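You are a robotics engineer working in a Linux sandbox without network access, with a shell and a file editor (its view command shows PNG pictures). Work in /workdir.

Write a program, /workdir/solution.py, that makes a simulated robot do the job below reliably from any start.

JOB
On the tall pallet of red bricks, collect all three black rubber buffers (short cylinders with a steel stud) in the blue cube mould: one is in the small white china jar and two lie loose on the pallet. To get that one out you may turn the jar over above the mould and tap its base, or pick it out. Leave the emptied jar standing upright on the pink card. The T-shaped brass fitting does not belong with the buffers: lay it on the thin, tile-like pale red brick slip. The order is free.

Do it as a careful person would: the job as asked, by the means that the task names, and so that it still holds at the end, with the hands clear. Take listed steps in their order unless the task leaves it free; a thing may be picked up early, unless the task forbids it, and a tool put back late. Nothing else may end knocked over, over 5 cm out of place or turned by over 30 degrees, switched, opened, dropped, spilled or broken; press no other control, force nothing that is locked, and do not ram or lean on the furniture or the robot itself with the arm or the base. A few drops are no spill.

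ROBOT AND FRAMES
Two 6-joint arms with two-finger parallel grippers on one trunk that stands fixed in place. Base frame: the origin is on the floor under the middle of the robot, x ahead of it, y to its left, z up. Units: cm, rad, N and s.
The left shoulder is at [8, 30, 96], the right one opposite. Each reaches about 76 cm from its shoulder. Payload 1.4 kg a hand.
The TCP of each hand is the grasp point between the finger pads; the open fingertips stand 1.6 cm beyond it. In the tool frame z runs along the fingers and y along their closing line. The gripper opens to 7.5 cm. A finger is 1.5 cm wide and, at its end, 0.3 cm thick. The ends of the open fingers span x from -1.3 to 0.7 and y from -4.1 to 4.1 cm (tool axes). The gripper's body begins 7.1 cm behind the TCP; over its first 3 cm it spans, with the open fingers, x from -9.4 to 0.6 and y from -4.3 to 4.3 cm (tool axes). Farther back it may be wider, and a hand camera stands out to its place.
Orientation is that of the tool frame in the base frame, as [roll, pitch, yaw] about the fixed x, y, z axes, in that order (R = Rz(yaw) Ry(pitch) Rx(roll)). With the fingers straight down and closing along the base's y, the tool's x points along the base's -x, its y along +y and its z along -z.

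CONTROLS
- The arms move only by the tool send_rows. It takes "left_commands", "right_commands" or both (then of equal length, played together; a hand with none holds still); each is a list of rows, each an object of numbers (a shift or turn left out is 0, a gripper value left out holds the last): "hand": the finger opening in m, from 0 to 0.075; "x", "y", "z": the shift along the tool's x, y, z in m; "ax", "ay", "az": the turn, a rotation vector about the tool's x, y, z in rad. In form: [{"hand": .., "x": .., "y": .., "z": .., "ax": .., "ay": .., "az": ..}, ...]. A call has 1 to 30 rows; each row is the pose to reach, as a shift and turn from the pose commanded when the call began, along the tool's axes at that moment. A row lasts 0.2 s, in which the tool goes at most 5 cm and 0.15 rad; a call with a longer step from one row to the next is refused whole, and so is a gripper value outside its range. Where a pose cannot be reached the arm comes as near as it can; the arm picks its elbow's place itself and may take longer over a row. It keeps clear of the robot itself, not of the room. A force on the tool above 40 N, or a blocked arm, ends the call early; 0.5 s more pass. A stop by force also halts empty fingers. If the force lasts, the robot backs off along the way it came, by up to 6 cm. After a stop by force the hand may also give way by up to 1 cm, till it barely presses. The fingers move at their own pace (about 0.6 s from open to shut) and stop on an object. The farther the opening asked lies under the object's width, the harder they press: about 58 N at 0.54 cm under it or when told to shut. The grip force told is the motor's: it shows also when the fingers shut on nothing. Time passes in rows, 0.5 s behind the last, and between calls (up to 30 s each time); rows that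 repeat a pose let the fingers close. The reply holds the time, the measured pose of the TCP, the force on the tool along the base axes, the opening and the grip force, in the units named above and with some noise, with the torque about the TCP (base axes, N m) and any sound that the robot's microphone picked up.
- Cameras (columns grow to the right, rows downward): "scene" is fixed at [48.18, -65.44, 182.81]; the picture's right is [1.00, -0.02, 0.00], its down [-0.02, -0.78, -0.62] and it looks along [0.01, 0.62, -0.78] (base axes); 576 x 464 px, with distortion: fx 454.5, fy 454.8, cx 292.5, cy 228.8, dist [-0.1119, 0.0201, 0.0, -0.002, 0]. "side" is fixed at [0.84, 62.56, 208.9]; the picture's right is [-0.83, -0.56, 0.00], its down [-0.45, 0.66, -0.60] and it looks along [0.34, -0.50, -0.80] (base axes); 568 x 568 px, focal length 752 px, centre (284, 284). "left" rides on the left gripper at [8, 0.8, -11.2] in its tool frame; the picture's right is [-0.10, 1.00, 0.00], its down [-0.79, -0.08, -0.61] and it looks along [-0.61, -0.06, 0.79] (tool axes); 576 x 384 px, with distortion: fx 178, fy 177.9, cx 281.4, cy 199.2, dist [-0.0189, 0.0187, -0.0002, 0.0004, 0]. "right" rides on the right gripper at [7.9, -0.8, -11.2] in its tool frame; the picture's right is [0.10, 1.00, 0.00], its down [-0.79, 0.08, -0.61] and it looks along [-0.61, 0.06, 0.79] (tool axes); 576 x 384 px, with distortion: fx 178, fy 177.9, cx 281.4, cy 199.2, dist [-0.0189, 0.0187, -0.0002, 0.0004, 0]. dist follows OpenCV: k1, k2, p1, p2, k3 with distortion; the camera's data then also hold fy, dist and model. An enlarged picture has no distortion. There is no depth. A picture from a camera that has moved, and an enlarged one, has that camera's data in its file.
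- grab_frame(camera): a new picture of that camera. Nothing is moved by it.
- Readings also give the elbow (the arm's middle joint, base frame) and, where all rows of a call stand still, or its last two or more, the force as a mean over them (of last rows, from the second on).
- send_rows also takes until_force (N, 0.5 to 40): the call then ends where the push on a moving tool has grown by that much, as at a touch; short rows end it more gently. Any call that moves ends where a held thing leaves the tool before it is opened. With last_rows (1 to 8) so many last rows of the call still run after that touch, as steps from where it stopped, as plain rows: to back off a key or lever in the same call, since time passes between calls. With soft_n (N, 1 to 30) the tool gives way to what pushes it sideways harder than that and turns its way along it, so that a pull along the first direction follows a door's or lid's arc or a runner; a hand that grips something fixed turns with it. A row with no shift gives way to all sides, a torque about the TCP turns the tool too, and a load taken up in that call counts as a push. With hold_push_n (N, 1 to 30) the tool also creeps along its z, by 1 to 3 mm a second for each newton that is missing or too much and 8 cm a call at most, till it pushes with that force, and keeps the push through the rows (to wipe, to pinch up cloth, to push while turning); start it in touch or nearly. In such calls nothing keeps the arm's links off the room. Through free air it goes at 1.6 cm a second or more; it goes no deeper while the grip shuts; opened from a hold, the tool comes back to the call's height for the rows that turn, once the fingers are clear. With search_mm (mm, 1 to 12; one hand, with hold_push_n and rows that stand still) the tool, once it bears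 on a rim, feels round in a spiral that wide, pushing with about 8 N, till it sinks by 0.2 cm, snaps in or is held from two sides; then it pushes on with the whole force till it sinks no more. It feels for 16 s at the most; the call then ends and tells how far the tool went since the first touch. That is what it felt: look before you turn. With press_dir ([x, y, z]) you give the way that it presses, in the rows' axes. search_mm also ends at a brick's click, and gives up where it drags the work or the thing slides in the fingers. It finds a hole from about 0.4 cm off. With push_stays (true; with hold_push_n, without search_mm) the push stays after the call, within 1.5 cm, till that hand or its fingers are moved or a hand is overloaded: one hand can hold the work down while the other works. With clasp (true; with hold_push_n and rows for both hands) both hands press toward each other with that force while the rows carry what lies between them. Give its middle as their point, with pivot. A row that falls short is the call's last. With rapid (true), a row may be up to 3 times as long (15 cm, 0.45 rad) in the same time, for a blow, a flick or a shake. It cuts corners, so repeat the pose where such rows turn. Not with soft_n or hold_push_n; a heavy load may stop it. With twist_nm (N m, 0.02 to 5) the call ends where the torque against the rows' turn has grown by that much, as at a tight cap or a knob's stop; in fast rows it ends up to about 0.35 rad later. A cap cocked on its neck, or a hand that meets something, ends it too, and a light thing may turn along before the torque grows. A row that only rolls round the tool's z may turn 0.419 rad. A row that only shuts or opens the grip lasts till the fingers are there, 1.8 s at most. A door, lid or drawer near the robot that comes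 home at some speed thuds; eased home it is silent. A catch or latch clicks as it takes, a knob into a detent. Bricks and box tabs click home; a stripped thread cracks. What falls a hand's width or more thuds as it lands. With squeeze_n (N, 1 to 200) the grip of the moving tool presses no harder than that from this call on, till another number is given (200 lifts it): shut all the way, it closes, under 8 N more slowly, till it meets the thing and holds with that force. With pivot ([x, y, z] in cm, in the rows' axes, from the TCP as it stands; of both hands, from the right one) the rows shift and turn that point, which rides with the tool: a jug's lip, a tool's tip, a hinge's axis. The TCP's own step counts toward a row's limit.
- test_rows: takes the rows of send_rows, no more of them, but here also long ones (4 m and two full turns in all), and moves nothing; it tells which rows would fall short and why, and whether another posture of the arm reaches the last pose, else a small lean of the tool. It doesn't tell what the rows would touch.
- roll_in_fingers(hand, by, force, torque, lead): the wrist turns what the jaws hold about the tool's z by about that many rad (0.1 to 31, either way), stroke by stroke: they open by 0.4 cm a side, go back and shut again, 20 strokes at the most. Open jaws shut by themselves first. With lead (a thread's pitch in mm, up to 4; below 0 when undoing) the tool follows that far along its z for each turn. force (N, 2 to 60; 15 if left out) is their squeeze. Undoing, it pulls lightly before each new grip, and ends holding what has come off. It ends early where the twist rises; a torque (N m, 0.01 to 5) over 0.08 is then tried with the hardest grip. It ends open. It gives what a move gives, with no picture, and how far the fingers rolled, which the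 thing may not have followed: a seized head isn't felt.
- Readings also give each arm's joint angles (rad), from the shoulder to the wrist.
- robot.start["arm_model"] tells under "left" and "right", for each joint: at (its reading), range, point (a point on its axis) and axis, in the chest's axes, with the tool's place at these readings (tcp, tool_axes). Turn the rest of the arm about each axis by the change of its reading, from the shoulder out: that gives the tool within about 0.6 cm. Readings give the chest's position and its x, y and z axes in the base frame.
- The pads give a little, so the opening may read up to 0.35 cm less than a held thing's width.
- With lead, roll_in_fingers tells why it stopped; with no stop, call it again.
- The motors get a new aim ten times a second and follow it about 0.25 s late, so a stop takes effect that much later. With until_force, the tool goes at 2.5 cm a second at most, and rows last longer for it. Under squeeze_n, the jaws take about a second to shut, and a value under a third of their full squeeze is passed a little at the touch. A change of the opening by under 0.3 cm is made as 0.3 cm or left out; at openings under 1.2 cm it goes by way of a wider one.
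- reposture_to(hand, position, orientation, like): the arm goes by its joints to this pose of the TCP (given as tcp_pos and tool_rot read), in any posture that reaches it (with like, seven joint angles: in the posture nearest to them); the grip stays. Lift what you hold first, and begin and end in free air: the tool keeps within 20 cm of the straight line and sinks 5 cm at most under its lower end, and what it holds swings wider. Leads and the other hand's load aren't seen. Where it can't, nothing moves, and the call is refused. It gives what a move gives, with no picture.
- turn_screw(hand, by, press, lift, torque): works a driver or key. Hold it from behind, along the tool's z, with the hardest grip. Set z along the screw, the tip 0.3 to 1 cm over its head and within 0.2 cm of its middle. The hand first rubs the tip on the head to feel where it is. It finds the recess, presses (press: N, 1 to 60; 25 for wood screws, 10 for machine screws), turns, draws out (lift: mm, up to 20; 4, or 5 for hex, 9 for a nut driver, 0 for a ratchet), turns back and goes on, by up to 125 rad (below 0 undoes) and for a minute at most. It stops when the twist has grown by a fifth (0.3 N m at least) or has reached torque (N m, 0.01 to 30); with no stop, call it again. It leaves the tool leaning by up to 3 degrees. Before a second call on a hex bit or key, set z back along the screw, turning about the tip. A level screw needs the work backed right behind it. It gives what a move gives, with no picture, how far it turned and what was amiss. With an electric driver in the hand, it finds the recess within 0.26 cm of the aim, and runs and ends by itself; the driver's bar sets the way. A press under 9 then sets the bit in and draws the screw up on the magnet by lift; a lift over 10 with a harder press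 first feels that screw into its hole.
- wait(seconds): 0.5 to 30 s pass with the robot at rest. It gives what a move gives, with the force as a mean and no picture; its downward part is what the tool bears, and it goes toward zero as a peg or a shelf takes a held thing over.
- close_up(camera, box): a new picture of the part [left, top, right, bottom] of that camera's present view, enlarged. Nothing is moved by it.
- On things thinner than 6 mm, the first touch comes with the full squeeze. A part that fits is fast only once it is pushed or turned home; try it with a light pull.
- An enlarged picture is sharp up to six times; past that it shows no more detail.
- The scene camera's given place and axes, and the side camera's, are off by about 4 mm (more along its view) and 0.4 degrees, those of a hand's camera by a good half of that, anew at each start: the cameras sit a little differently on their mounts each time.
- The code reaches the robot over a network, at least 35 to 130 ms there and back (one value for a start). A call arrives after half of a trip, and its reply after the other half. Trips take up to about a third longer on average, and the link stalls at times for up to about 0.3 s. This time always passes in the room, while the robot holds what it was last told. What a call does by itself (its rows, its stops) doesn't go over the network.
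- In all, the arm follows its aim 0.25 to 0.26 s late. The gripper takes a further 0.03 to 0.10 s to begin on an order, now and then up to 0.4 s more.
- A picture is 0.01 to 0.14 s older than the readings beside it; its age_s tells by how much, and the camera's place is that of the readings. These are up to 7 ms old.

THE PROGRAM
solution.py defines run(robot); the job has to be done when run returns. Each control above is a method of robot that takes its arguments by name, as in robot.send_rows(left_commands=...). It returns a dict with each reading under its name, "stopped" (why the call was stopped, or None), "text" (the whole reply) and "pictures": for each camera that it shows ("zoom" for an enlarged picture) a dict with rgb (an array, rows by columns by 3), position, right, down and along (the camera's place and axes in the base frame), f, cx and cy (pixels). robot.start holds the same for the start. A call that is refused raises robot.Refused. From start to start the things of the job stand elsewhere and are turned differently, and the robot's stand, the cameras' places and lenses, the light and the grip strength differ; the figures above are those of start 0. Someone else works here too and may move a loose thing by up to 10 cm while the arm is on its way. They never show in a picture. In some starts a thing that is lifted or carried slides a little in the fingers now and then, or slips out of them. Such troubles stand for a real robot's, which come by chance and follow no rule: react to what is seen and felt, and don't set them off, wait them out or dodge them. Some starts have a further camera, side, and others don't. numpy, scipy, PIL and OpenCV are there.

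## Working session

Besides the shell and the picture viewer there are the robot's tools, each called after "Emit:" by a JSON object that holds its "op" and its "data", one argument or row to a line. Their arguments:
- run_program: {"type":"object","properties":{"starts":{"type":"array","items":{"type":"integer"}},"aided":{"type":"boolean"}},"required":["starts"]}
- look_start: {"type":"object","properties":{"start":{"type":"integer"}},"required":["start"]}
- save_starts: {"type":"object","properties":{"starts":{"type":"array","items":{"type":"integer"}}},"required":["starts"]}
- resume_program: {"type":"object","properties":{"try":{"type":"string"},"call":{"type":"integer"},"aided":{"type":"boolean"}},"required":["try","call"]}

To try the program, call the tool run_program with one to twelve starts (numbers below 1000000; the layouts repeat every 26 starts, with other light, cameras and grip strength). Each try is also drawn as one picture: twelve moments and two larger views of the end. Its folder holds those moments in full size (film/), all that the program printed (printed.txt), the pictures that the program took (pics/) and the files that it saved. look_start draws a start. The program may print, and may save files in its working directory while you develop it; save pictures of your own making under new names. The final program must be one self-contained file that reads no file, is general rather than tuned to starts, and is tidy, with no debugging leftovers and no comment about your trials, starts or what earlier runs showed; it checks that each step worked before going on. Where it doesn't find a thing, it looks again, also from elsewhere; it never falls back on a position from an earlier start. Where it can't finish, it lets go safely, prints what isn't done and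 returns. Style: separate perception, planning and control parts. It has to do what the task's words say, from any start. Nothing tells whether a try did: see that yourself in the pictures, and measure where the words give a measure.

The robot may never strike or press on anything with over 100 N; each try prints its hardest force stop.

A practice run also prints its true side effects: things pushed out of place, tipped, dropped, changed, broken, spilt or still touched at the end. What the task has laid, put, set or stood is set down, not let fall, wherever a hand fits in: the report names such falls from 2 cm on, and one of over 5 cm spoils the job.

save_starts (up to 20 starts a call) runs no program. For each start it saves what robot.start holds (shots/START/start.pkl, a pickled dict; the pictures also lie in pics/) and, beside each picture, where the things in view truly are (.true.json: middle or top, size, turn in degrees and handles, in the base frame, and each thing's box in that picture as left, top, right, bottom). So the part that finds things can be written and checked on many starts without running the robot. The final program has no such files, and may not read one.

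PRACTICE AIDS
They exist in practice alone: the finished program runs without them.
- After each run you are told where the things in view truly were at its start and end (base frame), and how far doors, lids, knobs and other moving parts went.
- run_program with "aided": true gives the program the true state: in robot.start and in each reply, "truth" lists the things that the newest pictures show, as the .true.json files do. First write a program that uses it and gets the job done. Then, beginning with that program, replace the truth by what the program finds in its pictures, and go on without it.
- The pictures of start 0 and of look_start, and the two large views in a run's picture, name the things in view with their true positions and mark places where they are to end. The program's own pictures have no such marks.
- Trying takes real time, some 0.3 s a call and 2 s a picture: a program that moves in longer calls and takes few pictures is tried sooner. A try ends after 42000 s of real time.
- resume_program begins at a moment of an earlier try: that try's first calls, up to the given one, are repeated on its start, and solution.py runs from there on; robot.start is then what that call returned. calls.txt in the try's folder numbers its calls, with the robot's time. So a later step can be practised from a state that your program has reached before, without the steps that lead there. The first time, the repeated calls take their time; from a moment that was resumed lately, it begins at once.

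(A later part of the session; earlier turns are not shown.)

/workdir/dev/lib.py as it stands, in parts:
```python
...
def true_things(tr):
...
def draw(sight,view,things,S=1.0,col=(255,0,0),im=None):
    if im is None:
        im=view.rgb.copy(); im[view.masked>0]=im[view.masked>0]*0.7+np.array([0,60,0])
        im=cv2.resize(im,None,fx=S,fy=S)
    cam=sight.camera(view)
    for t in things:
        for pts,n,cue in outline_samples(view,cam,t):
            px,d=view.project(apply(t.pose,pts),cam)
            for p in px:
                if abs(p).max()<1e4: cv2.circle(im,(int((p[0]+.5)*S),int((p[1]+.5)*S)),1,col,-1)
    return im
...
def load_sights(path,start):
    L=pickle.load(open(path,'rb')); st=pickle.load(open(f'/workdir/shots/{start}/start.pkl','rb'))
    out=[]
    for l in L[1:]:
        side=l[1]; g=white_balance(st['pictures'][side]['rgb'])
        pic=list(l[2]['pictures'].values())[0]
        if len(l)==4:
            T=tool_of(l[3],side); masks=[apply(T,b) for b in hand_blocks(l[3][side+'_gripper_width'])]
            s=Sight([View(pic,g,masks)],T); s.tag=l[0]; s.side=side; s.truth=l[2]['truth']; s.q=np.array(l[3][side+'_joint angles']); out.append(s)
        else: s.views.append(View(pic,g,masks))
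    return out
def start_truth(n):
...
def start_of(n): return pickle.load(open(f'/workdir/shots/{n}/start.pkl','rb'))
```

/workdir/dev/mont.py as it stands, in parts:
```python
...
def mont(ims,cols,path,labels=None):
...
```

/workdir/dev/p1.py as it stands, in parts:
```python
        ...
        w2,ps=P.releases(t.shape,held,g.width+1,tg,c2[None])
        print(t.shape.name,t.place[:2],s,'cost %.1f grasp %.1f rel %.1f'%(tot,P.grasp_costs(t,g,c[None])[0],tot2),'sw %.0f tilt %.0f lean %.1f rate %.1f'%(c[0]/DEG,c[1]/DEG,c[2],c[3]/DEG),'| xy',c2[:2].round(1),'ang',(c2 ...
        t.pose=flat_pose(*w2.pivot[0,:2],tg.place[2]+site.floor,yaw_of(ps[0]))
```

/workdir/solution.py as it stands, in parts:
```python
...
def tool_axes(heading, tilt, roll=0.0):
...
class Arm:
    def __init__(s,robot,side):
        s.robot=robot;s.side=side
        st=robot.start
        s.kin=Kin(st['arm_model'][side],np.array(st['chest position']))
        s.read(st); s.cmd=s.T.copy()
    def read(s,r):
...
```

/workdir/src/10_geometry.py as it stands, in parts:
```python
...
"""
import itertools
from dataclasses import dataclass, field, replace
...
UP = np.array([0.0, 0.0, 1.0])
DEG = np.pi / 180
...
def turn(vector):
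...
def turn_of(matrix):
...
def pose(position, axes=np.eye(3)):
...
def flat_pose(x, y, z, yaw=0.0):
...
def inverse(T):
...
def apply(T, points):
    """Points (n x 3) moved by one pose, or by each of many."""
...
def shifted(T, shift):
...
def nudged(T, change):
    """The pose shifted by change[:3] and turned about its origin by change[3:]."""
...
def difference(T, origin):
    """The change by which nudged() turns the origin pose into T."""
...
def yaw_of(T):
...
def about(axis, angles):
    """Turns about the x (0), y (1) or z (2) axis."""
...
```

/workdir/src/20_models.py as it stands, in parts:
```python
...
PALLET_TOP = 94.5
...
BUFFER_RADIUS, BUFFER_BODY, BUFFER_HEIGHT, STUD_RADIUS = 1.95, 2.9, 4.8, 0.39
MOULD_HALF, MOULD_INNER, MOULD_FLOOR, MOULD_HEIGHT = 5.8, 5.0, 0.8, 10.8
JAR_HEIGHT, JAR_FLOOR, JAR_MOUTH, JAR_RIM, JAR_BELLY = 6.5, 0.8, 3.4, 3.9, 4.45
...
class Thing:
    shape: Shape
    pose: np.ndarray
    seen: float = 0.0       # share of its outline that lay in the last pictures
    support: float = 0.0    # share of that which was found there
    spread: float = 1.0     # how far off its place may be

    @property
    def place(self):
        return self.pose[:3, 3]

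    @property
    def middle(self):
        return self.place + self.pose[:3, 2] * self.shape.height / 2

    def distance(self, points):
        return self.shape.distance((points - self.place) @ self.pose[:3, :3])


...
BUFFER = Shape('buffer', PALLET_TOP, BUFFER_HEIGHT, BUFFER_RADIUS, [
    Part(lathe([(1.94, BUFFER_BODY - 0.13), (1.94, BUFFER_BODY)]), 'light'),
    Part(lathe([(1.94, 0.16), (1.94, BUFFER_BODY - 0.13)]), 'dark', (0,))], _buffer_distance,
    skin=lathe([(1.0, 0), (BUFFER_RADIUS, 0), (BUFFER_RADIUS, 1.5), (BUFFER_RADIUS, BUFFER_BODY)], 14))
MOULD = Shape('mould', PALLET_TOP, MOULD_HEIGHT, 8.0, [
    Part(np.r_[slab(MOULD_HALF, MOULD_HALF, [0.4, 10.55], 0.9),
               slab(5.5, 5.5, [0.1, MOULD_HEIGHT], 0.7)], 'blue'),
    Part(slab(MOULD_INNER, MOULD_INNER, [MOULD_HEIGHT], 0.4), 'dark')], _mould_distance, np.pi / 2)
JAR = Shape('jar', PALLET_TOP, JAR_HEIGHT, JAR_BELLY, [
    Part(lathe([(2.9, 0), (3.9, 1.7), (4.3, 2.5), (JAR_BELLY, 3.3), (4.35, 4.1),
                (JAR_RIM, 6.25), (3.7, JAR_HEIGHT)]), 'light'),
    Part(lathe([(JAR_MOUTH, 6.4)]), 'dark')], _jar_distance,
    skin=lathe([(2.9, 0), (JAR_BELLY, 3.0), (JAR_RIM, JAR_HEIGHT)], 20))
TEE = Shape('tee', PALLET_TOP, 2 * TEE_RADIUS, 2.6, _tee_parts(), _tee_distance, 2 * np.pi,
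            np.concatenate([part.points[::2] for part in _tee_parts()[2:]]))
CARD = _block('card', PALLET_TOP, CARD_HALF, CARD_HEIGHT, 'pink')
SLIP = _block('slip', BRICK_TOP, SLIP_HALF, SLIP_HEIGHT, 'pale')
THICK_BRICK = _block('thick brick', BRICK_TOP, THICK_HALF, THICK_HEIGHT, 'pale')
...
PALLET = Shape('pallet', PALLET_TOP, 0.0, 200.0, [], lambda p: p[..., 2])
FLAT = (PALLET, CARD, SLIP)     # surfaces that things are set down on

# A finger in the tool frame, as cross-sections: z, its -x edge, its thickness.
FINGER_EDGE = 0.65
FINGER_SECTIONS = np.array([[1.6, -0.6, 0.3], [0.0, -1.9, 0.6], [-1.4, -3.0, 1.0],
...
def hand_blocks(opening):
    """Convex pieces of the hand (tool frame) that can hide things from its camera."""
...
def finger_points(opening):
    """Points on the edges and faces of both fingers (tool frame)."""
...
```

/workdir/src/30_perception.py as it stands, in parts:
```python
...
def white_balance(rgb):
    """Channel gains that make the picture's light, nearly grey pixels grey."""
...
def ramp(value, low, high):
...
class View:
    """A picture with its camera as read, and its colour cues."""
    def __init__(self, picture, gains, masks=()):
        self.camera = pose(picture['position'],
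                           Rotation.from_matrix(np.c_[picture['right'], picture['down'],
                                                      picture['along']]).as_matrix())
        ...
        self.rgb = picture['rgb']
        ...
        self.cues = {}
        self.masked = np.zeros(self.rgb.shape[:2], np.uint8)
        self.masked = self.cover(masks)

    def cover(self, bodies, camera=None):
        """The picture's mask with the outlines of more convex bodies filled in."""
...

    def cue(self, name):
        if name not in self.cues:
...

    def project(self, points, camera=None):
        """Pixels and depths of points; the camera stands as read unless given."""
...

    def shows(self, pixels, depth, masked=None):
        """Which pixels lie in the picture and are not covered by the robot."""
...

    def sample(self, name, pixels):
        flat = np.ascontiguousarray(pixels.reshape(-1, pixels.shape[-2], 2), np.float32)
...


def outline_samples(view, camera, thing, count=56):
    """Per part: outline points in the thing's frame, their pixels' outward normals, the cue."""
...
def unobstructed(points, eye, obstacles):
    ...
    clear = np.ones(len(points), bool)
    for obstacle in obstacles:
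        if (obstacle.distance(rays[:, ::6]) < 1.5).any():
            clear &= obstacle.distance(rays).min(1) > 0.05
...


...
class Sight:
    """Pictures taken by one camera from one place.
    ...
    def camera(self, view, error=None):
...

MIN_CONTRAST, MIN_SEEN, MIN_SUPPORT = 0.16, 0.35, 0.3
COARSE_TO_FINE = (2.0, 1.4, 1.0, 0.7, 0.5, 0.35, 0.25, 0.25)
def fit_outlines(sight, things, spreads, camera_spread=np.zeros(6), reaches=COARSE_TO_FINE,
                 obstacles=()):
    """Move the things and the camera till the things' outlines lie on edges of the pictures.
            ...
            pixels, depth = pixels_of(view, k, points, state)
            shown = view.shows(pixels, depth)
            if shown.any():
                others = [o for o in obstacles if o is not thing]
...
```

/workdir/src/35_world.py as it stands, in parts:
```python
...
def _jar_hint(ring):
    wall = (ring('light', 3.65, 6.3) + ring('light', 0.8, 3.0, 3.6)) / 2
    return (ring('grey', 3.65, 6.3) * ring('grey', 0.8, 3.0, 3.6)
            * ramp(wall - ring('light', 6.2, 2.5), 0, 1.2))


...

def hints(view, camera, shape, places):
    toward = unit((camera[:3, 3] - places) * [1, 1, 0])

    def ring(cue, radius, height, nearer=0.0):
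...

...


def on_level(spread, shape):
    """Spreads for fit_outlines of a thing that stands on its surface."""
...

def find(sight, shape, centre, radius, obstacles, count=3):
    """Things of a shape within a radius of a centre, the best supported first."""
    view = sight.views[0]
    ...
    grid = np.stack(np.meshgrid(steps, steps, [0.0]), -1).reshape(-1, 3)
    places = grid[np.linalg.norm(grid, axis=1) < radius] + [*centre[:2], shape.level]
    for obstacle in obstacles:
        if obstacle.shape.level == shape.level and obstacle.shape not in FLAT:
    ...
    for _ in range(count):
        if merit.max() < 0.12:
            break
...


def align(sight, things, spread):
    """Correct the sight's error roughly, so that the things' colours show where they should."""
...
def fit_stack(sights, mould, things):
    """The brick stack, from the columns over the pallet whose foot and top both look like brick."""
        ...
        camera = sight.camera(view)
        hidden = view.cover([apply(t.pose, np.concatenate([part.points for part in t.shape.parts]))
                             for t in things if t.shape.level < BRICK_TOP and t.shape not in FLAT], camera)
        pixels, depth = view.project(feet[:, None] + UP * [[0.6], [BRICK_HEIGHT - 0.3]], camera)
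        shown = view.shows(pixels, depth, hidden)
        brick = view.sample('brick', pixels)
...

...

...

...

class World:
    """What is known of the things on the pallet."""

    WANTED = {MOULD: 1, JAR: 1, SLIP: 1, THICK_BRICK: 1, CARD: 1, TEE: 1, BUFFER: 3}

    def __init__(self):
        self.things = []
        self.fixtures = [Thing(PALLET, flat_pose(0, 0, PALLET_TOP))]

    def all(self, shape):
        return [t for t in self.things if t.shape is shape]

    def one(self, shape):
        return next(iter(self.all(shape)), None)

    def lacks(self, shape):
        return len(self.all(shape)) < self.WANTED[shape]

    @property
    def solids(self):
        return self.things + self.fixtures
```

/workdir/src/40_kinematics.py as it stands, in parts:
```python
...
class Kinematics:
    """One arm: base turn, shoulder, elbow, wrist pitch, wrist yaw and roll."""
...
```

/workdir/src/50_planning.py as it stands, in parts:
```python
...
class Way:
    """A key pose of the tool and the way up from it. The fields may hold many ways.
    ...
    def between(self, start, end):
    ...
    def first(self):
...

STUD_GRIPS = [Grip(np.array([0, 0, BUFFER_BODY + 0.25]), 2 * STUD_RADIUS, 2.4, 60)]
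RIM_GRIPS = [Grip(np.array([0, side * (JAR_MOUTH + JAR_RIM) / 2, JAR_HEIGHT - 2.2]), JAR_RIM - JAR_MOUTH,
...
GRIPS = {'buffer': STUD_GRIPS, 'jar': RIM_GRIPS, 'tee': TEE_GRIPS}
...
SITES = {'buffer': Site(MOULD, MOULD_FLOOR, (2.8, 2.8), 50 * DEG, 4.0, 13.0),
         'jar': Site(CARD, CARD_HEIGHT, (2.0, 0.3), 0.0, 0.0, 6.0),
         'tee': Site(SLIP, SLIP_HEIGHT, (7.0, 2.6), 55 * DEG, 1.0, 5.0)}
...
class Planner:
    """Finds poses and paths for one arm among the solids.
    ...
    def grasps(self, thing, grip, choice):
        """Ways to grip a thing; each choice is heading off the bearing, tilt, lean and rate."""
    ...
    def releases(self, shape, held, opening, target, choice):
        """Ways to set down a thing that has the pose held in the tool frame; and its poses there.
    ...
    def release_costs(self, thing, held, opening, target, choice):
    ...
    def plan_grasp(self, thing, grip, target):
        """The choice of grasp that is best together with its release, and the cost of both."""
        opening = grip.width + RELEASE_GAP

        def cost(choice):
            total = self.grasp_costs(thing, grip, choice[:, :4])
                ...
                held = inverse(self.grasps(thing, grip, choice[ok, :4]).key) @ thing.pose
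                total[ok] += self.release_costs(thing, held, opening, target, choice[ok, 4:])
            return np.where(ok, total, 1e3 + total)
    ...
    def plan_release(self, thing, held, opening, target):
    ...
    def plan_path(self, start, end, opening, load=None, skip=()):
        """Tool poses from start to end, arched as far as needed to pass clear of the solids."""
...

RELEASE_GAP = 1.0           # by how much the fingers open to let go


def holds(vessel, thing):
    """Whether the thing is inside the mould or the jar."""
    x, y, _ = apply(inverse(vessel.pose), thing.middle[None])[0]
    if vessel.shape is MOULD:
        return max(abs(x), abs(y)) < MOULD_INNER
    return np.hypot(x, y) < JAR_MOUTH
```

View /workdir/v/a.png

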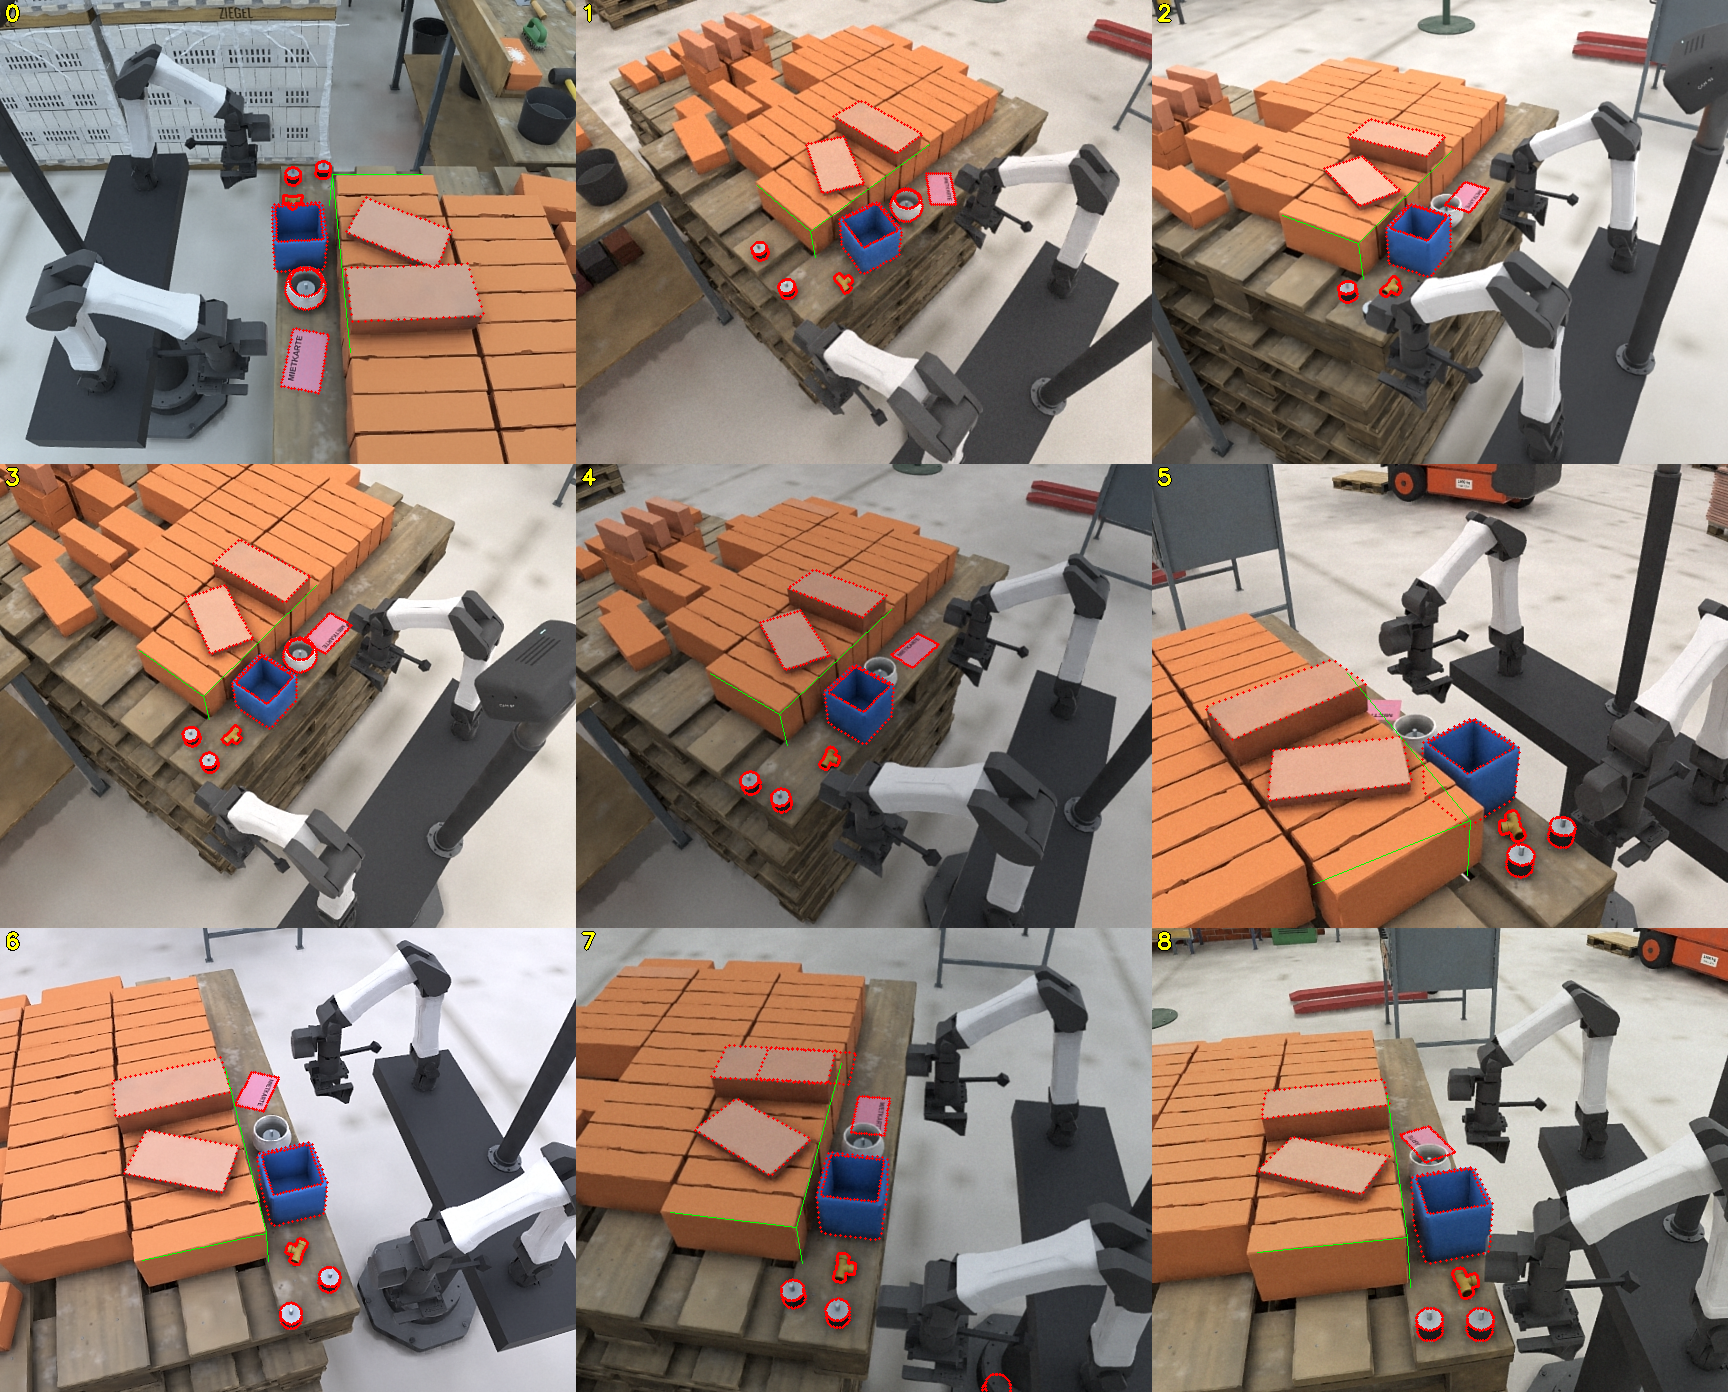

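```bash
cd /workdir && python - <<'E'
s=open('/workdir/src/30_perception.py').read()
old=s[s.index("        self.masked = np.zeros(self.rgb.shape[:2], np.uint8)"):s.index("    def cue(self, name):")]
s=s.replace(old,'''        self.screen = np.full(self.rgb.shape[:2], np.inf, np.float32)
        self.screen = self.screened(masks)

    def screened(self, bodies, camera=None):
        """For each pixel, the depth from which on the robot or one more convex body hides things."""
        screen = self.screen.copy()
        for points in bodies:
            pixels, depth = self.project(points, camera)
            if (depth > 0.5).sum() > 2:
                outline = cv2.convexHull(np.clip(pixels[depth > 0.5], -9e3, 9e3).astype(np.int32))
                layer = cv2.fillConvexPoly(np.full_like(screen, np.inf), outline, float(depth.mean()))
                screen = np.minimum(screen, layer)
        return screen

''')
old=s[s.index("    def shows(self"):s.index("    def sample(self")]
s=s.replace(old,'''    def shows(self, pixels, depth, screen=None):
        """Which points lie in the picture and are not hidden."""
        inside = (depth > 1) & np.all((pixels >= 2) & (pixels <= self.size - 3), -1)
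        index = np.clip(pixels, 0, self.size - 1).astype(int)
        return inside & (depth < (self.screen if screen is None else screen)[index[..., 1], index[..., 0]])

''')
s=s.replace("0.16, 0.35, 0.3","0.16, 0.35, 0.66")
open('/workdir/src/30_perception.py','w').write(s)

s=open('/workdir/src/20_models.py').read()
s=s.replace('''    def distance(self, points):
        return self.shape''','''    @property
    def hull(self):
        return apply(self.pose, np.concatenate([part.points for part in self.shape.parts]))

    def distance(self, points):
        return self.shape''')
s=s.replace('''
# A finger in the tool frame''','''

def holds(vessel, thing):
    """Whether the thing is inside the mould or the jar."""
    x, y, _ = apply(inverse(vessel.pose), thing.middle[None])[0]
    if vessel.shape is MOULD:
        return max(abs(x), abs(y)) < MOULD_INNER
    return vessel.shape is JAR and np.hypot(x, y) < JAR_MOUTH


# A finger in the tool frame''')
open('/workdir/src/20_models.py','w').write(s)

s=open('/workdir/src/50_planning.py').read()
s=s[:s.index("RELEASE_GAP = 1.0")]
s=s.replace('''        opening = grip.width + RELEASE_GAP

        def cost''','''        def cost''').replace("self.release_costs(thing, held, opening, target, choice[ok, 4:])","self.release_costs(thing, held, grip.opening, target, choice[ok, 4:])")
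s=s.replace("2 * STUD_RADIUS, 2.4, 60","2 * STUD_RADIUS, 2.6, 60")
open('/workdir/src/50_planning.py','w').write(s)

s=open('/workdir/src/35_world.py').read()
s=s.replace("def hints(view, camera, shape, places):","def hints(view, camera, shape, places, screen=None):")
s=s.replace("        shown = view.shows(pixels, depth)\n        return (view.sample(cue, pixels) * shown).sum(1) / np.maximum(shown.sum(1), 1)",
"        shown = view.shows(pixels, depth, screen)\n        return np.average(view.sample(cue, pixels), 1, shown + 1e-3)")
s=s.replace('''    wall = (ring('light', 3.65, 6.3) + ring('light', 0.8, 3.0, 3.6)) / 2
    return (ring('grey', 3.65, 6.3) * ring('grey', 0.8, 3.0, 3.6)
            * ramp(wall - ring('light', 6.2, 2.5), 0, 1.2))
''','''    rim = ring('light', 3.65, 6.3)
    return (ring('grey', 3.65, 6.3) * ring('grey', 3.0, 4.5) * ramp(rim - ring('light', 5.6, 5.0), 0, 1.2)
            * ramp(rim - ring('light', 1.9, 4.0), -0.5, 0.7))
''')
s=s.replace('''def find(sight, shape, centre, radius, obstacles, count=3):
    """Things of a shape within a radius of a centre, the best supported first."""''','''def find(sight, shape, centre, radius, obstacles):
    """Things of a shape that stand at the level of a centre, near it; the best supported first."""''')
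s=s.replace("+ [*centre[:2], shape.level]\n","+ centre\n")
old=s[s.index("    for obstacle in obstacles:\n        if obstacle.shape.level"):s.index("        if merit.max() < 0.12")]
s=s.replace(old,'''    bulky = [o for o in obstacles if o.shape not in FLAT]
    for obstacle in bulky:
        places = places[obstacle.distance(places + UP * shape.height / 2) > min(1.0, shape.height / 2 - 0.1)]
    if not len(places):
        return []
    screen = view.screened([o.hull for o in bulky if o.shape.parts and o.distance(centre) > 5], camera)
    merit, found = hints(view, camera, shape, places, screen), []
    for _ in range(4):
''')
old=s[s.index("        hidden = view.cover("):s.index("        pixels, depth = view.project(feet")]
s=s.replace(old,"        screen = view.screened([t.hull for t in things if t.shape not in FLAT], camera)\n").replace("view.shows(pixels, depth, hidden)","view.shows(pixels, depth, screen)")
s=s[:s.index("class World:")]
s+='''class World:
    """What is known of the things on the pallet."""

    COUNTS = {MOULD: 1, JAR: 1, SLIP: 1, THICK_BRICK: 1, CARD: 1, TEE: 1, BUFFER: 3}
    WORK_AREA = np.array([52.0, 0.0, PALLET_TOP])

    def __init__(self):
        self.things = []
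        self.pallet = Thing(PALLET, flat_pose(0, 0, PALLET_TOP))
        self.stack = None
        self.overviews = []

    @property
    def solids(self):
        return self.things + [s for s in (self.pallet, self.stack) if s]

    def all(self, shape):
        return [t for t in self.things if t.shape is shape]

    def one(self, shape):
        return next(iter(self.all(shape)), None)

    def lacking(self):
        return [shape for shape, count in self.COUNTS.items() if len(self.all(shape)) < count]

    def contents(self, vessel):
        return [t for t in self.things if t is not vessel and holds(vessel, t)]

    def vessel_of(self, thing):
        return next((v for v in self.things if v is not thing and holds(v, thing)), None)

    def is_free(self, thing, but=None):
        """Whether no known thing stands in the place of this one."""
        return not any(t is not but and t.shape not in (CARD, SLIP, JAR, MOULD) + () and t.distance(thing.middle) < 0.8
                       or t is not but and t.shape is thing.shape and t.distance(thing.middle) < 0.8
                       for t in self.things)

    def observe(self, sight, spread):
        """Fit the sight's error and the known things; seek those that are not where they were."""
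        if spread[0] > 0.4 and self.things:
            align(sight, self.things, spread)
        poses, error = [t.pose for t in self.things], sight.error
        for again in (True, False):
            sight.error = error
            fit_outlines(sight, self.things, [on_level(t.spread, t.shape) for t in self.things], spread,
                         obstacles=self.solids)
            for thing, earlier in zip(self.things, poses):
                if thing.support < 0.5:
                    thing.pose = earlier
            moved = [t for t in self.things if again and t.seen > 0.5 and t.support < 0.7 and self.seek(sight, t)]
            if not moved:
                break
            poses = [t.pose for t in self.things]
        for thing in self.things:
            if thing.seen > 0.5 and thing.support > MIN_SUPPORT and spread.any():
                thing.spread = 0.15

    def seek(self, sight, thing):
        """Look for a thing around its last place; whether it was found elsewhere."""
        vessel, contents = self.vessel_of(thing), self.contents(thing)
        if thing.shape is THICK_BRICK or vessel and vessel.shape is MOULD:
            return False
        others = [s for s in self.solids if s is not thing and s not in contents]
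        for found in find(sight, thing.shape, thing.place, 2.0 if vessel else 13.0, others):
            if found.shape is thing.shape and found.support > thing.support + 0.12:
                for inmate in contents:
                    inmate.pose, inmate.spread = found.pose @ inverse(thing.pose) @ inmate.pose, 0.6
                thing.pose, thing.spread = found.pose, 0.6
                return True
        return False

    def discover(self, sight):
        """Add the lacking things that the sight shows."""
        for shape in (MOULD, JAR, SLIP, CARD, TEE, BUFFER):
            if not {shape, THICK_BRICK if shape is SLIP else shape} & set(self.lacking()):
                continue
            centre = self.one(MOULD).place if self.one(MOULD) else self.WORK_AREA
            for thing in find(sight, shape, np.r_[centre[:2], shape.level], 44.0, self.solids):
                twins = [t for t in self.things if t.shape.level == thing.shape.level
                         and np.linalg.norm(t.place - thing.place) < 0.7 * max(t.shape.radius, thing.shape.radius)]
                if thing.shape in self.lacking() and not twins:
                    self.things.append(thing)

    def map_stack(self, sight):
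        self.overviews.append(sight)
        if self.one(MOULD):
            self.stack = fit_stack(self.overviews, self.one(MOULD), self.things)


def held_pose(sight, shape, held):
    """A carried thing's pose in the tool frame as the hand's pictures show it, or None."""
    thing = Thing(shape, sight.mount @ held)
    spread = np.r_[[0.6] * 3, [8 * DEG] * 3]
    fit_outlines(Sight(sight.views, sight.mount), [thing], [spread], reaches=COARSE_TO_FINE[1:])
    return inverse(sight.mount) @ thing.pose if thing.seen > 0.25 and thing.support > 0.5 else None


'''
s=s[:s.index("    def is_free")]+s[s.index("    def observe"):]
open('/workdir/src/35_world.py','w').write(s)
E
cat > src/60_control.py <<'E'
# =============================================================================
# Control
# =============================================================================

BRISK, GENTLE = (3.5, 0.12), (1.0, 0.04)    # most that a row shifts and turns
ROWS_PER_CALL = 30


def photograph(robot, camera, gains, masks=(), focus=None, radius=0.0):
    """A camera's whole view, and an enlarged one of a ball about a point if that is in it."""
    views = [View(robot.grab_frame(camera=camera)['pictures'][camera], gains, masks)]
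    if focus is not None:
        (pixel,), (depth,) = views[0].project(focus[None])
        half = max(radius * views[0].focal[0] / max(depth, 5.0), 40)
        low, high = np.maximum(pixel - half, 0), np.minimum(pixel + half, views[0].size)
        if depth > 1 and (high - low).min() > half:
            reply = robot.close_up(camera=camera, box=[int(v) for v in (*low, *high)])
            views.append(View(reply['pictures']['zoom'], gains, masks))
    return views


def rows_through(poses, pace):
    """Poses along a path, one for each row, that start and end slowly."""
    steps = np.array([difference(b, a) for a, b in zip(poses, poses[1:])])
    lengths = np.maximum(np.linalg.norm(steps[:, :3], axis=1) / pace[0],
                         np.linalg.norm(steps[:, 3:], axis=1) / pace[1])
    marks = np.r_[0, np.cumsum(lengths + 1e-6)]
    shares = np.linspace(0, 1, int(np.ceil(1.3 * marks[-1])) + 1)[1:]
    shares -= 0.3 * np.sin(2 * np.pi * shares) / (2 * np.pi)
    places = np.minimum(np.interp(shares * marks[-1], marks, np.arange(len(marks))), len(steps) - 1e-9)
    return [nudged(poses[int(at)], steps[int(at)] * (at % 1)) for at in places]


class Arm:
    """One arm with its hand and camera. Poses given to it are true ones, as the camera tells them."""

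    def __init__(self, robot, side):
        start = robot.start
        self.robot, self.side = robot, side
        self.kinematics = Kinematics(start['arm_model'][side], np.array(start['chest position']))
        self.gains = white_balance(start['pictures'][side]['rgb'])
        self.note(start)
        self.aim = self.reading
        self.lag = np.zeros(6)      # how far the aim has to lie beyond a pose to get there
        self.error = np.zeros(6)    # true less read pose, in axes that turn with the arm's base
        self.looked_from = None

    def note(self, reply):
        self.reading = pose(reply[f'{self.side}_tcp_pos'],
                            Rotation.from_euler('xyz', reply[f'{self.side}_tool_rot']).as_matrix())
        self.opening = reply[f'{self.side}_gripper_width']

    def corrected(self, tools, sign):
        swing = about(2, self.kinematics.bearing(tools[..., :3, 3]))
        R = swing @ turn(sign * self.error[3:]) @ np.swapaxes(swing, -1, -2)
        return pose(tools[..., :3, 3] + sign * swing @ self.error[:3], R @ tools[..., :3, :3])

    def as_read(self, tools):
        return self.corrected(tools, -1)

    @property
    def tool(self):
        return self.corrected(self.reading, 1)

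    def send(self, aims, opening=None, **options):
        """Play rows; False if the arm was stopped or stayed far from its aim."""
        rows = []
        for aim in aims:
            step = inverse(self.aim) @ aim
            rows.append(dict(zip(('x', 'y', 'z', 'ax', 'ay', 'az'),
                                 map(float, np.r_[step[:3, 3] / 100, turn_of(step[:3, :3])]))))
            if opening is not None:
                rows[-1]['hand'] = opening / 100
        reply = self.robot.send_rows(**{f'{self.side}_commands': rows}, **options)
        self.note(reply)
        miss = difference(aims[-1], self.reading)
        arrived = not reply['stopped'] and np.linalg.norm(miss[:3]) < 3 and np.linalg.norm(miss[3:]) < 0.15
        self.aim, self.lag = (aims[-1], self.lag) if arrived else (self.reading, np.zeros(6))
        return arrived

    def follow(self, tools, pace=GENTLE, opening=None):
        aims = rows_through([self.aim] + [nudged(T, self.lag) for T in self.as_read(np.array(tools))], pace)
        return all(self.send(aims[i:i + ROWS_PER_CALL], opening) for i in range(0, len(aims), ROWS_PER_CALL))

    def settle(self, tool, tolerance=0.1):
        """Make up for the joints' give till the tool is at a pose."""
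        for _ in range(5):
            miss = difference(self.as_read(tool), self.reading)
            if np.linalg.norm(miss[:3]) < tolerance and np.linalg.norm(miss[3:]) < 0.2 * tolerance:
                break
            self.lag = np.clip(self.lag + 0.9 * miss, -LAG_LIMIT, LAG_LIMIT)
            if not self.follow([tool]):
                return False
        return True

    def set_fingers(self, opening, **options):
        self.send([self.aim] * 2, opening, **options)

    def sight(self, focus=None, load=None):
        """Pictures from the hand, and how far off the hand's pose may be in them."""
        masks = [apply(self.reading, block) for block in hand_blocks(self.opening)]
        point = None if focus is None else apply(self.reading @ inverse(self.tool), focus.middle[None])[0]
        views = photograph(self.robot, self.side, self.gains, masks, point, focus and focus.shape.radius + 2.5)
        spread = np.r_[[1.0] * 3, [3.5 * DEG] * 3]
        if self.looked_from is not None:
            moved = difference(self.reading, self.looked_from)
            spread *= min(0.6, 0.2 + 0.015 * np.linalg.norm(moved[:3]) + 0.2 * np.linalg.norm(moved[3:]))
        return Sight(views, self.reading, difference(self.tool, self.reading)), spread

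    def adopt(self, sight):
        """Take over the pose error that was found in a sight."""
        swing = about(2, self.kinematics.bearing(self.reading[:3, 3]))
        self.error = (sight.error.reshape(2, 3) @ swing).ravel()
        self.looked_from = self.reading


LAG_LIMIT = np.array([1.6, 1.6, 1.6, 0.07, 0.07, 0.07])


E
cat > src/70_job.py <<'E'
# =============================================================================
# The job
# =============================================================================

class Job:
    def __init__(self, robot):
        self.robot = robot
        self.arms = [Arm(robot, side) for side in ('left', 'right')]
        self.world = World()

    def planner(self, arm):
        return Planner(arm.kinematics, arm.as_read, self.world.solids)

    # ---- getting about ------------------------------------------------------

    def station(self, arm, bearing, reach, height, tilt):
        return pose(arm.kinematics.base * [1, 1, 0] + about(2, bearing) @ [reach, 0, height],
                    tool_axes(bearing, tilt * DEG))

    def unfold(self, arm):
        """Raise the hand straight up, clear of the pallet's edge."""
        x, y, z = arm.reading[:3, 3] - arm.kinematics.base * [1, 1, 0]
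        bearing, reach = np.arctan2(y, x), np.hypot(x, y)
        arm.follow([self.station(arm, bearing, reach, max(z, 100), 12),
                    self.station(arm, bearing, min(reach, 28), 116, 42)], BRISK)

    def travel(self, arm, tool, opening=None, load=None):
        arm.lag = np.zeros(6)
        path = self.planner(arm).plan_path(arm.tool, tool, opening or arm.opening, load)
        return arm.follow(path, BRISK, opening)

    def park(self, arm):
        rest = self.station(arm, np.sign(arm.kinematics.base[1]) * 10 * DEG, 26, 116, 42)
        if np.linalg.norm(arm.tool[:3, 3] - rest[:3, 3]) > 4:
            self.travel(arm, rest)

    # ---- looking ------------------------------------------------------------

    def look(self, arm, focus=None, load=None):
        sight, spread = arm.sight(focus)
        whole = sight
        if load is not None:
            sight = replace(sight, views=[view.behind(apply(arm.reading, load)) for view in sight.views])
        self.world.observe(sight, spread)
        arm.adopt(sight)
        trace('look', self, arm, sight, focus)
        return whole

    def overview(self, camera):
        """Look at the whole pallet through a fixed camera."""
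        gains = white_balance(self.robot.start['pictures'][camera]['rgb'])
        views = photograph(self.robot, camera, gains)
        sight = Sight(views, views[0].camera)
        self.world.discover(sight)
        self.world.map_stack(sight)
        trace('overview', self, None, sight, None)

    def survey(self, arm, swerve=0.0, reach=36.0, height=116.0, tilt=38.0):
        """Look at the pallet from a hand."""
        mould = self.world.one(MOULD)
        bearing = 0.6 * arm.kinematics.bearing(mould.place if mould else World.WORK_AREA) + swerve
        self.travel(arm, self.station(arm, bearing, reach, height, tilt), 7.5)
        sight = self.look(arm)
        self.world.discover(sight)
        jar = self.world.one(JAR)
        if jar and BUFFER in self.world.lacking() and not self.world.contents(jar):
            self.world.things.append(Thing(BUFFER, shifted(jar.pose, UP * JAR_FLOOR)))
        self.world.map_stack(sight)
        trace('survey', self, arm, sight, None)

    # ---- handling -----------------------------------------------------------

    def choose(self, thing, target):
        options = [(*self.planner(arm).plan_grasp(thing, grip, target), arm, grip)
                   for arm in self.arms for grip in GRIPS[thing.shape.name]]
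        choice, cost, arm, grip = min(options, key=lambda option: option[1])
        say('choose', thing.shape.name, thing.place, arm.side, 'cost %.1f' % cost, choice / [DEG, DEG, 1, DEG])
        return arm, grip, choice

    def pick(self, arm, thing, grip, choice):
        """Take the thing and lift it; its pose in the tool frame, or None."""
        def way():
            return self.planner(arm).grasps(thing, grip, choice[None]).first()

        planned_at, height = thing.place, way().height
        self.travel(arm, way().top, grip.opening)
        for lower in (3.0, 0.0, 0.0):
            self.look(arm, thing)
            if np.linalg.norm(thing.place - planned_at) > 2.0:
                arm.follow(self.way_up(arm, height))
                return None
            arm.follow(way().between(height, lower))
            arm.settle(way().at([lower])[0])
            height = lower
        arm.set_fingers(0.0, squeeze_n=grip.squeeze)
        say('gripped', arm.opening)
        held = inverse(arm.tool) @ thing.pose
        self.world.things.remove(thing)
        arm.follow(way().between(0, way().height))
        say('lifted', arm.opening)
        return held

    def way_up(self, arm, height):
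        tool = arm.tool
        return Way(tool, tool[:3, 3], arm.kinematics.bearing(tool[:3, 3]), np.array(0.3), np.array(1.3 * DEG),
                   9.0).between(0, 9.0 - height)

    def place(self, arm, thing, grip, held, target):
        def way():
            return self.planner(arm).releases(thing.shape, held, grip.opening, target, choice[None])[0].first()

        choice, cost = self.planner(arm).plan_release(thing, held, grip.opening, target)
        self.travel(arm, way().top, load=apply(held, thing.shape.skin))
        sight = self.look(arm, target, apply(held, thing.shape.skin))
        seen = held_pose(sight, thing.shape, held)
        say('held', None if seen is None else difference(seen, held) / [1, 1, 1, DEG, DEG, DEG], arm.opening)
        held = held if seen is None else seen
        choice, cost = self.planner(arm).plan_release(thing, held, grip.opening, target)
        say('release cost %.1f' % cost, choice / [1, 1, DEG, DEG, DEG, 1, 1, DEG])
        self.travel(arm, way().top, load=apply(held, thing.shape.skin))
        arm.follow(way().between(way().height, 3.0))
        arm.settle(way().at([3.0])[0], 0.2)
        self.look(arm, target, apply(held, thing.shape.skin))
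        arm.follow(way().between(3.0, 0.0))
        arm.settle(way().key, 0.15)
        at = arm.tool @ held
        arm.set_fingers(grip.opening)
        site = SITES[thing.shape.name]
        middle = apply(at, UP[None] * thing.shape.height / 2)[0]
        thing.pose, thing.spread = flat_pose(*middle[:2], target.place[2] + site.floor, yaw_of(at)), 0.6
        self.world.things.append(thing)
        arm.follow(way().between(0, way().height))
        self.look(arm, thing)

    def transfer(self, thing):
        target = self.world.one(SITES[thing.shape.name].shape)
        for _ in range(3):
            arm, grip, choice = self.choose(thing, target)
            for other in self.arms:
                if other is not arm:
                    self.park(other)
            held = self.pick(arm, thing, grip, choice)
            if held is not None:
                return self.place(arm, thing, grip, held, target)

    def run(self):
        for arm in self.arms:
            self.unfold(arm)
        self.overview('scene')
        for arm in self.arms:
            self.survey(arm)
            self.park(arm)
        world = self.world
        say('lacking', [s.name for s in world.lacking()])
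        jar = world.one(JAR)
        for thing in world.contents(jar) + [jar] + [b for b in world.all(BUFFER) if not holds(jar, b)] + world.all(TEE):
            self.transfer(thing)
        for arm in self.arms:
            self.park(arm)


def run(robot):
    Job(robot).run()
E
python - <<'E'
s=open('/workdir/src/30_perception.py').read()
s=s.replace('''    def cue(self, name):''','''    def behind(self, body):
        """This view with one more body in the way."""
        view = copy.copy(self)
        view.screen = self.screened([body])
        return view

    def cue(self, name):''')
open('/workdir/src/30_perception.py','w').write(s)
s=open('/workdir/src/10_geometry.py').read()
s=s.replace("import itertools","import copy\nimport itertools")
open('/workdir/src/10_geometry.py','w').write(s)
E
cat > dev/debug.py <<'E'


# ---- development only ----
import pickle, time
np.set_printoptions(precision=2, suppress=True, linewidth=200)
_N = [0]; _LOG = []; _OUT = open('trace.txt', 'w'); _ROBOT = [None]
def say(*a):
    print(*a, file=_OUT, flush=True)
def trace(tag, job, arm, sight, focus):
    _N[0] += 1
    ims = []
    for view in sight.views:
        im = view.rgb.copy(); m = np.isfinite(view.screen); im[m] = im[m] * 0.75 + np.array([0, 50, 0])
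        cam = sight.camera(view)
        for t in job.world.things:
            for pts, n, cue in outline_samples(view, cam, t):
                for p in view.project(apply(t.pose, pts), cam)[0]:
                    if abs(p).max() < 1e4: cv2.circle(im, (int(p[0] + .5), int(p[1] + .5)), 1, (255, 0, 0) if t.support > .66 else (255, 255, 0), -1)
        if job.world.stack and view is sight.views[0]:
            P = apply(job.world.stack.pose, np.r_[np.linspace([22, 0, 11.2], [0, 0, 11.2], 12), np.linspace([0, 0, 11.2], [0, -45, 11.2], 24), np.linspace([0, 0, 11.2], [0, 0, 0], 6)])
            px, d = view.project(P, cam)
            for p in px[d > 1]:
                if abs(p).max() < 1e4: cv2.circle(im, (int(p[0]), int(p[1])), 2, (0, 255, 255), -1)
        if arm:
            for p in view.project(apply(arm.reading, finger_points(arm.opening)[np.r_[:15, 70:85]]))[0]: cv2.circle(im, (int(p[0] + .5), int(p[1] + .5)), 1, (0, 255, 0), -1)
            im = im[::-1, ::-1]
        ims.append(cv2.resize(im, None, fx=384 / im.shape[0], fy=384 / im.shape[0], interpolation=cv2.INTER_AREA))
    cv2.imwrite('t%03d_%s.jpg' % (_N[0], tag), np.hstack(ims)[..., ::-1])
    say('#%d' % _N[0], tag, arm and arm.side[0], arm and 'tcp %s err %s' % (arm.tool[:3, 3].round(1), (arm.error / [1, 1, 1, DEG, DEG, DEG]).round(1)),
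        ' '.join('%s%s:%.1f/%.2f' % ('*' if t is focus else '', t.shape.name[:3], t.seen, t.support) for t in job.world.things if t.seen > 0), focus.place if focus else '')
_send = Arm.send
def _send2(self, aims, opening=None, **o):
    ok = _send(self, aims, opening, **o)
    r = _ROBOT[0].last
    extra = [l for l in r['text'].split('\n') if not l.startswith(('clock', 'left_', 'right_', 'chest', 'left joints', 'right joints', 'truth'))]
    say('   send %d t=%.1f rows %d' % (_ROBOT[0].n, r['clock'], len(aims)), self.side[0], 'aim-read', difference(aims[-1], self.reading) / [1, 1, 1, DEG, DEG, DEG], 'off', (self.reading[:3, 3] + self.lag[:3] - aims[-1][:3, 3]), 'F', r[self.side + '_force'], 'w', self.opening, r[self.side + '_finger_force'], '' if ok else 'NOT ARRIVED', r['stopped'] or '', ' | '.join(extra)[:300])
    return ok
Arm.send = _send2
class _Spy:
    def __init__(s, robot): s.robot = robot; s.n = 0; s.start = robot.start; s.Refused = robot.Refused
    def __getattr__(s, name):
        def call(**k):
            r = getattr(s.robot, name)(**k); s.n += 1; s.last = r
            _LOG.append((name, k, r))
            return r
        return call
_run = run
def run(robot):
    _ROBOT[0] = _Spy(robot); _LOG.append(('start', {}, robot.start))
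    try: _run(_ROBOT[0])
    finally: pickle.dump(_LOG, open('log.pkl', 'wb'))
E
cat > mk.sh <<'E'
#!/bin/bash
cd /workdir; cat src/*.py dev/debug.py > solution.py; python -m pyflakes solution.py 2>/dev/null | head
E
chmod +x mk.sh; ./mk.sh; sed -i 's/im\[view.masked>0\]=im\[view.masked>0\]/m=np.isfinite(view.screen); im[m]=im[m]/' dev/lib.py
cat > dev/d1.py <<'E'
exec(open('/workdir/dev/lib.py').read())
ims=[];cam=sys.argv[1]
for n in map(int,sys.argv[2:]):
    st=start_of(n); T=true_things(start_truth(n)); pic=st['pictures'][cam]
    v=View(pic,white_balance(pic['rgb'])); s=Sight([v],v.camera); t0=time.time()
    W=World(); W.discover(s); W.map_stack(s); out=[]
    for f in W.things:
        d=min([np.linalg.norm(f.place-t.place) for t in T if t.shape is f.shape]+[99])
        out.append('%s%s %.2f'%('' if d<2.5 or f.shape is THICK_BRICK else '!!',f.shape.name[:4],f.support))
    print(n,'%.0fs'%(time.time()-t0),'  '.join(out),'LACK',[x.name for x in W.lacking() if x is not BUFFER or len(W.all(BUFFER))<2])
    im=draw(s,v,W.things)
    if W.stack:
        P=apply(W.stack.pose,np.array([[22,0,11.2],[0,0,11.2],[0,-45,11.2],[0,0,11.2],[0,0,0]]))
        cv2.polylines(im,[v.project(P)[0].astype(np.int32)],False,(0,255,0),1)
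    ims.append(im)
mont(ims,3,'v/a.png',sys.argv[2:])
E
python dev/d1.py scene $(seq 0 39)
```

```text
0 1s moul 0.76  jar 0.85  slip 0.95  thic 0.89  card 1.00  tee 0.82  buff 0.93  buff 0.83 LACK []
1 1s moul 0.77  jar 0.77  slip 1.00  thic 0.96  card 1.00  tee 0.96  buff 0.93  buff 0.92 LACK []
2 1s moul 0.73  thic 1.00  slip 1.00  card 0.73  tee 0.77  buff 0.87 LACK ['jar', 'buffer']
3 1s moul 0.90  jar 0.83  thic 1.00  slip 1.00  card 1.00  tee 0.88  buff 0.93  buff 0.92 LACK []
4 1s moul 0.88  thic 0.93  slip 0.84  card 0.88  tee 0.91  buff 0.94  buff 0.92 LACK ['jar']
5 1s moul 0.67  slip 0.98  thic 0.93  tee 0.93  buff 0.97  buff 0.86 LACK ['jar', 'card']
6 1s moul 0.79  slip 1.00  thic 0.96  card 1.00  tee 0.96  buff 0.94  buff 0.92 LACK ['jar']
7 1s moul 0.93  slip 1.00  thic 0.98  card 0.73  tee 0.88  buff 0.95  buff 0.93 LACK ['jar']
8 1s thic 0.98  slip 0.98  card 0.70  tee 0.97  buff 0.98  buff 0.95 LACK ['mould', 'jar']
9 1s moul 0.83  jar 0.79  slip 1.00  thic 0.93  card 1.00  tee 0.90  buff 0.90  buff 0.90 LACK []
10 1s moul 0.80  thic 1.00  slip 0.86  card 1.00  tee 0.95  buff 0.94  buff 0.94 LACK ['jar']
11 1s moul 0.83  thic 0.91  slip 0.75  card 0.86  tee 0.94  buff 0.94  buff 0.90 LACK ['jar']
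12 1s moul 0.88  jar 0.90  slip 1.00  thic 0.91  card 1.00  tee 0.94  buff 0.95  buff 0.93 LACK []
13 1s moul 0.84  thic 1.00  slip 1.00  card 0.86  tee 0.92  buff 0.94  buff 0.88 LACK ['jar']
14 1s moul 0.75  thic 1.00  slip 1.00  card 0.68  tee 1.00  buff 0.98  buff 0.94 LACK ['jar']
15 1s moul 0.79  slip 1.00  thic 0.96  card 0.77  tee 0.85  buff 0.95  buff 0.77 LACK ['jar']
16 1s moul 0.79  jar 0.77  slip 1.00  thic 0.96  card 1.00  tee 0.97  buff 0.93  buff 0.87 LACK []
17 1s moul 0.89  jar 0.77  slip 0.95  thic 0.88  card 0.79  tee 0.92  buff 0.92  buff 0.88 LACK []
18 1s thic 0.71 LACK ['mould', 'jar', 'slip', 'card', 'tee', 'buffer']
19 1s moul 0.78  jar 0.86  slip 0.98  thic 0.86  card 1.00  tee 0.97  buff 0.95  buff 0.93 LACK []
20 1s slip 0.98  thic 0.95  buff 0.94 LACK ['mould', 'jar', 'card', 'tee', 'buffer']
21 1s slip 1.00  thic 0.98  tee 0.97  buff 0.94  buff 0.94 LACK ['mould', 'jar', 'card']
22 1s thic 0.95  slip 0.77  card 0.96  buff 0.97  buff 0.95 LACK ['mould', 'jar', 'tee']
23 1s moul 0.70  slip 0.98  thic 0.96  tee 0.96  buff 0.95  buff 0.94 LACK ['jar', 'card']
24 1s moul 0.72  jar 0.90  slip 1.00  thic 0.91  card 1.00  tee 0.90  buff 0.97  buff 0.95 LACK []
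25 1s moul 0.68  thic 1.00  slip 0.79  card 1.00  tee 0.98  buff 0.95  buff 0.94 LACK ['jar']
26 1s jar 0.88  thic 0.88  card 0.88  buff 0.89  buff 0.88 LACK ['mould', 'slip', 'tee']
27 1s moul 0.80  jar 0.93  slip 1.00  thic 0.89  card 1.00  tee 0.97  buff 0.95  buff 0.90 LACK []
28 1s moul 0.71  jar 0.87  slip 1.00  card 1.00  tee 0.85  buff 0.94  buff 0.94 LACK ['thick brick']
29 1s card 1.00  buff 0.86 LACK ['mould', 'jar', 'slip', 'thick brick', 'tee', 'buffer']
30 1s moul 0.83  jar 0.83  slip 1.00  thic 0.96  card 1.00  tee 0.91  buff 0.94  buff 0.94 LACK []
31 1s !!slip 0.86  tee 0.89  buff 0.96  buff 0.94 LACK ['mould', 'jar', 'thick brick', 'card']
32 1s moul 0.71  slip 1.00  thic 0.98  tee 0.96  buff 0.97  buff 0.85 LACK ['jar', 'card']
33 1s moul 0.86  thic 1.00  slip 1.00  card 0.71  tee 0.89  buff 0.95  buff 0.94 LACK ['jar']
34 1s moul 0.70  thic 1.00  slip 1.00  card 0.80  tee 0.97  buff 0.95  buff 0.93 LACK ['jar']
35 1s moul 0.82  thic 1.00  slip 0.86  card 1.00  tee 0.94  buff 0.93  buff 0.92 LACK ['jar']
36 1s moul 0.69  slip 1.00  thic 0.96  card 0.66  tee 0.93  buff 0.95  buff 0.94 LACK ['jar']
37 1s moul 0.66  jar 0.87  slip 0.93  thic 0.89  card 1.00  tee 0.85 LACK ['buffer']
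38 1s moul 0.87  jar 0.79  slip 1.00  thic 0.95  card 1.00  tee 0.92  buff 0.94  buff 0.92 LACK []
39 1s moul 0.86  thic 1.00  slip 1.00  card 0.77  tee 0.94  buff 0.94  buff 0.92 LACK ['jar']
```

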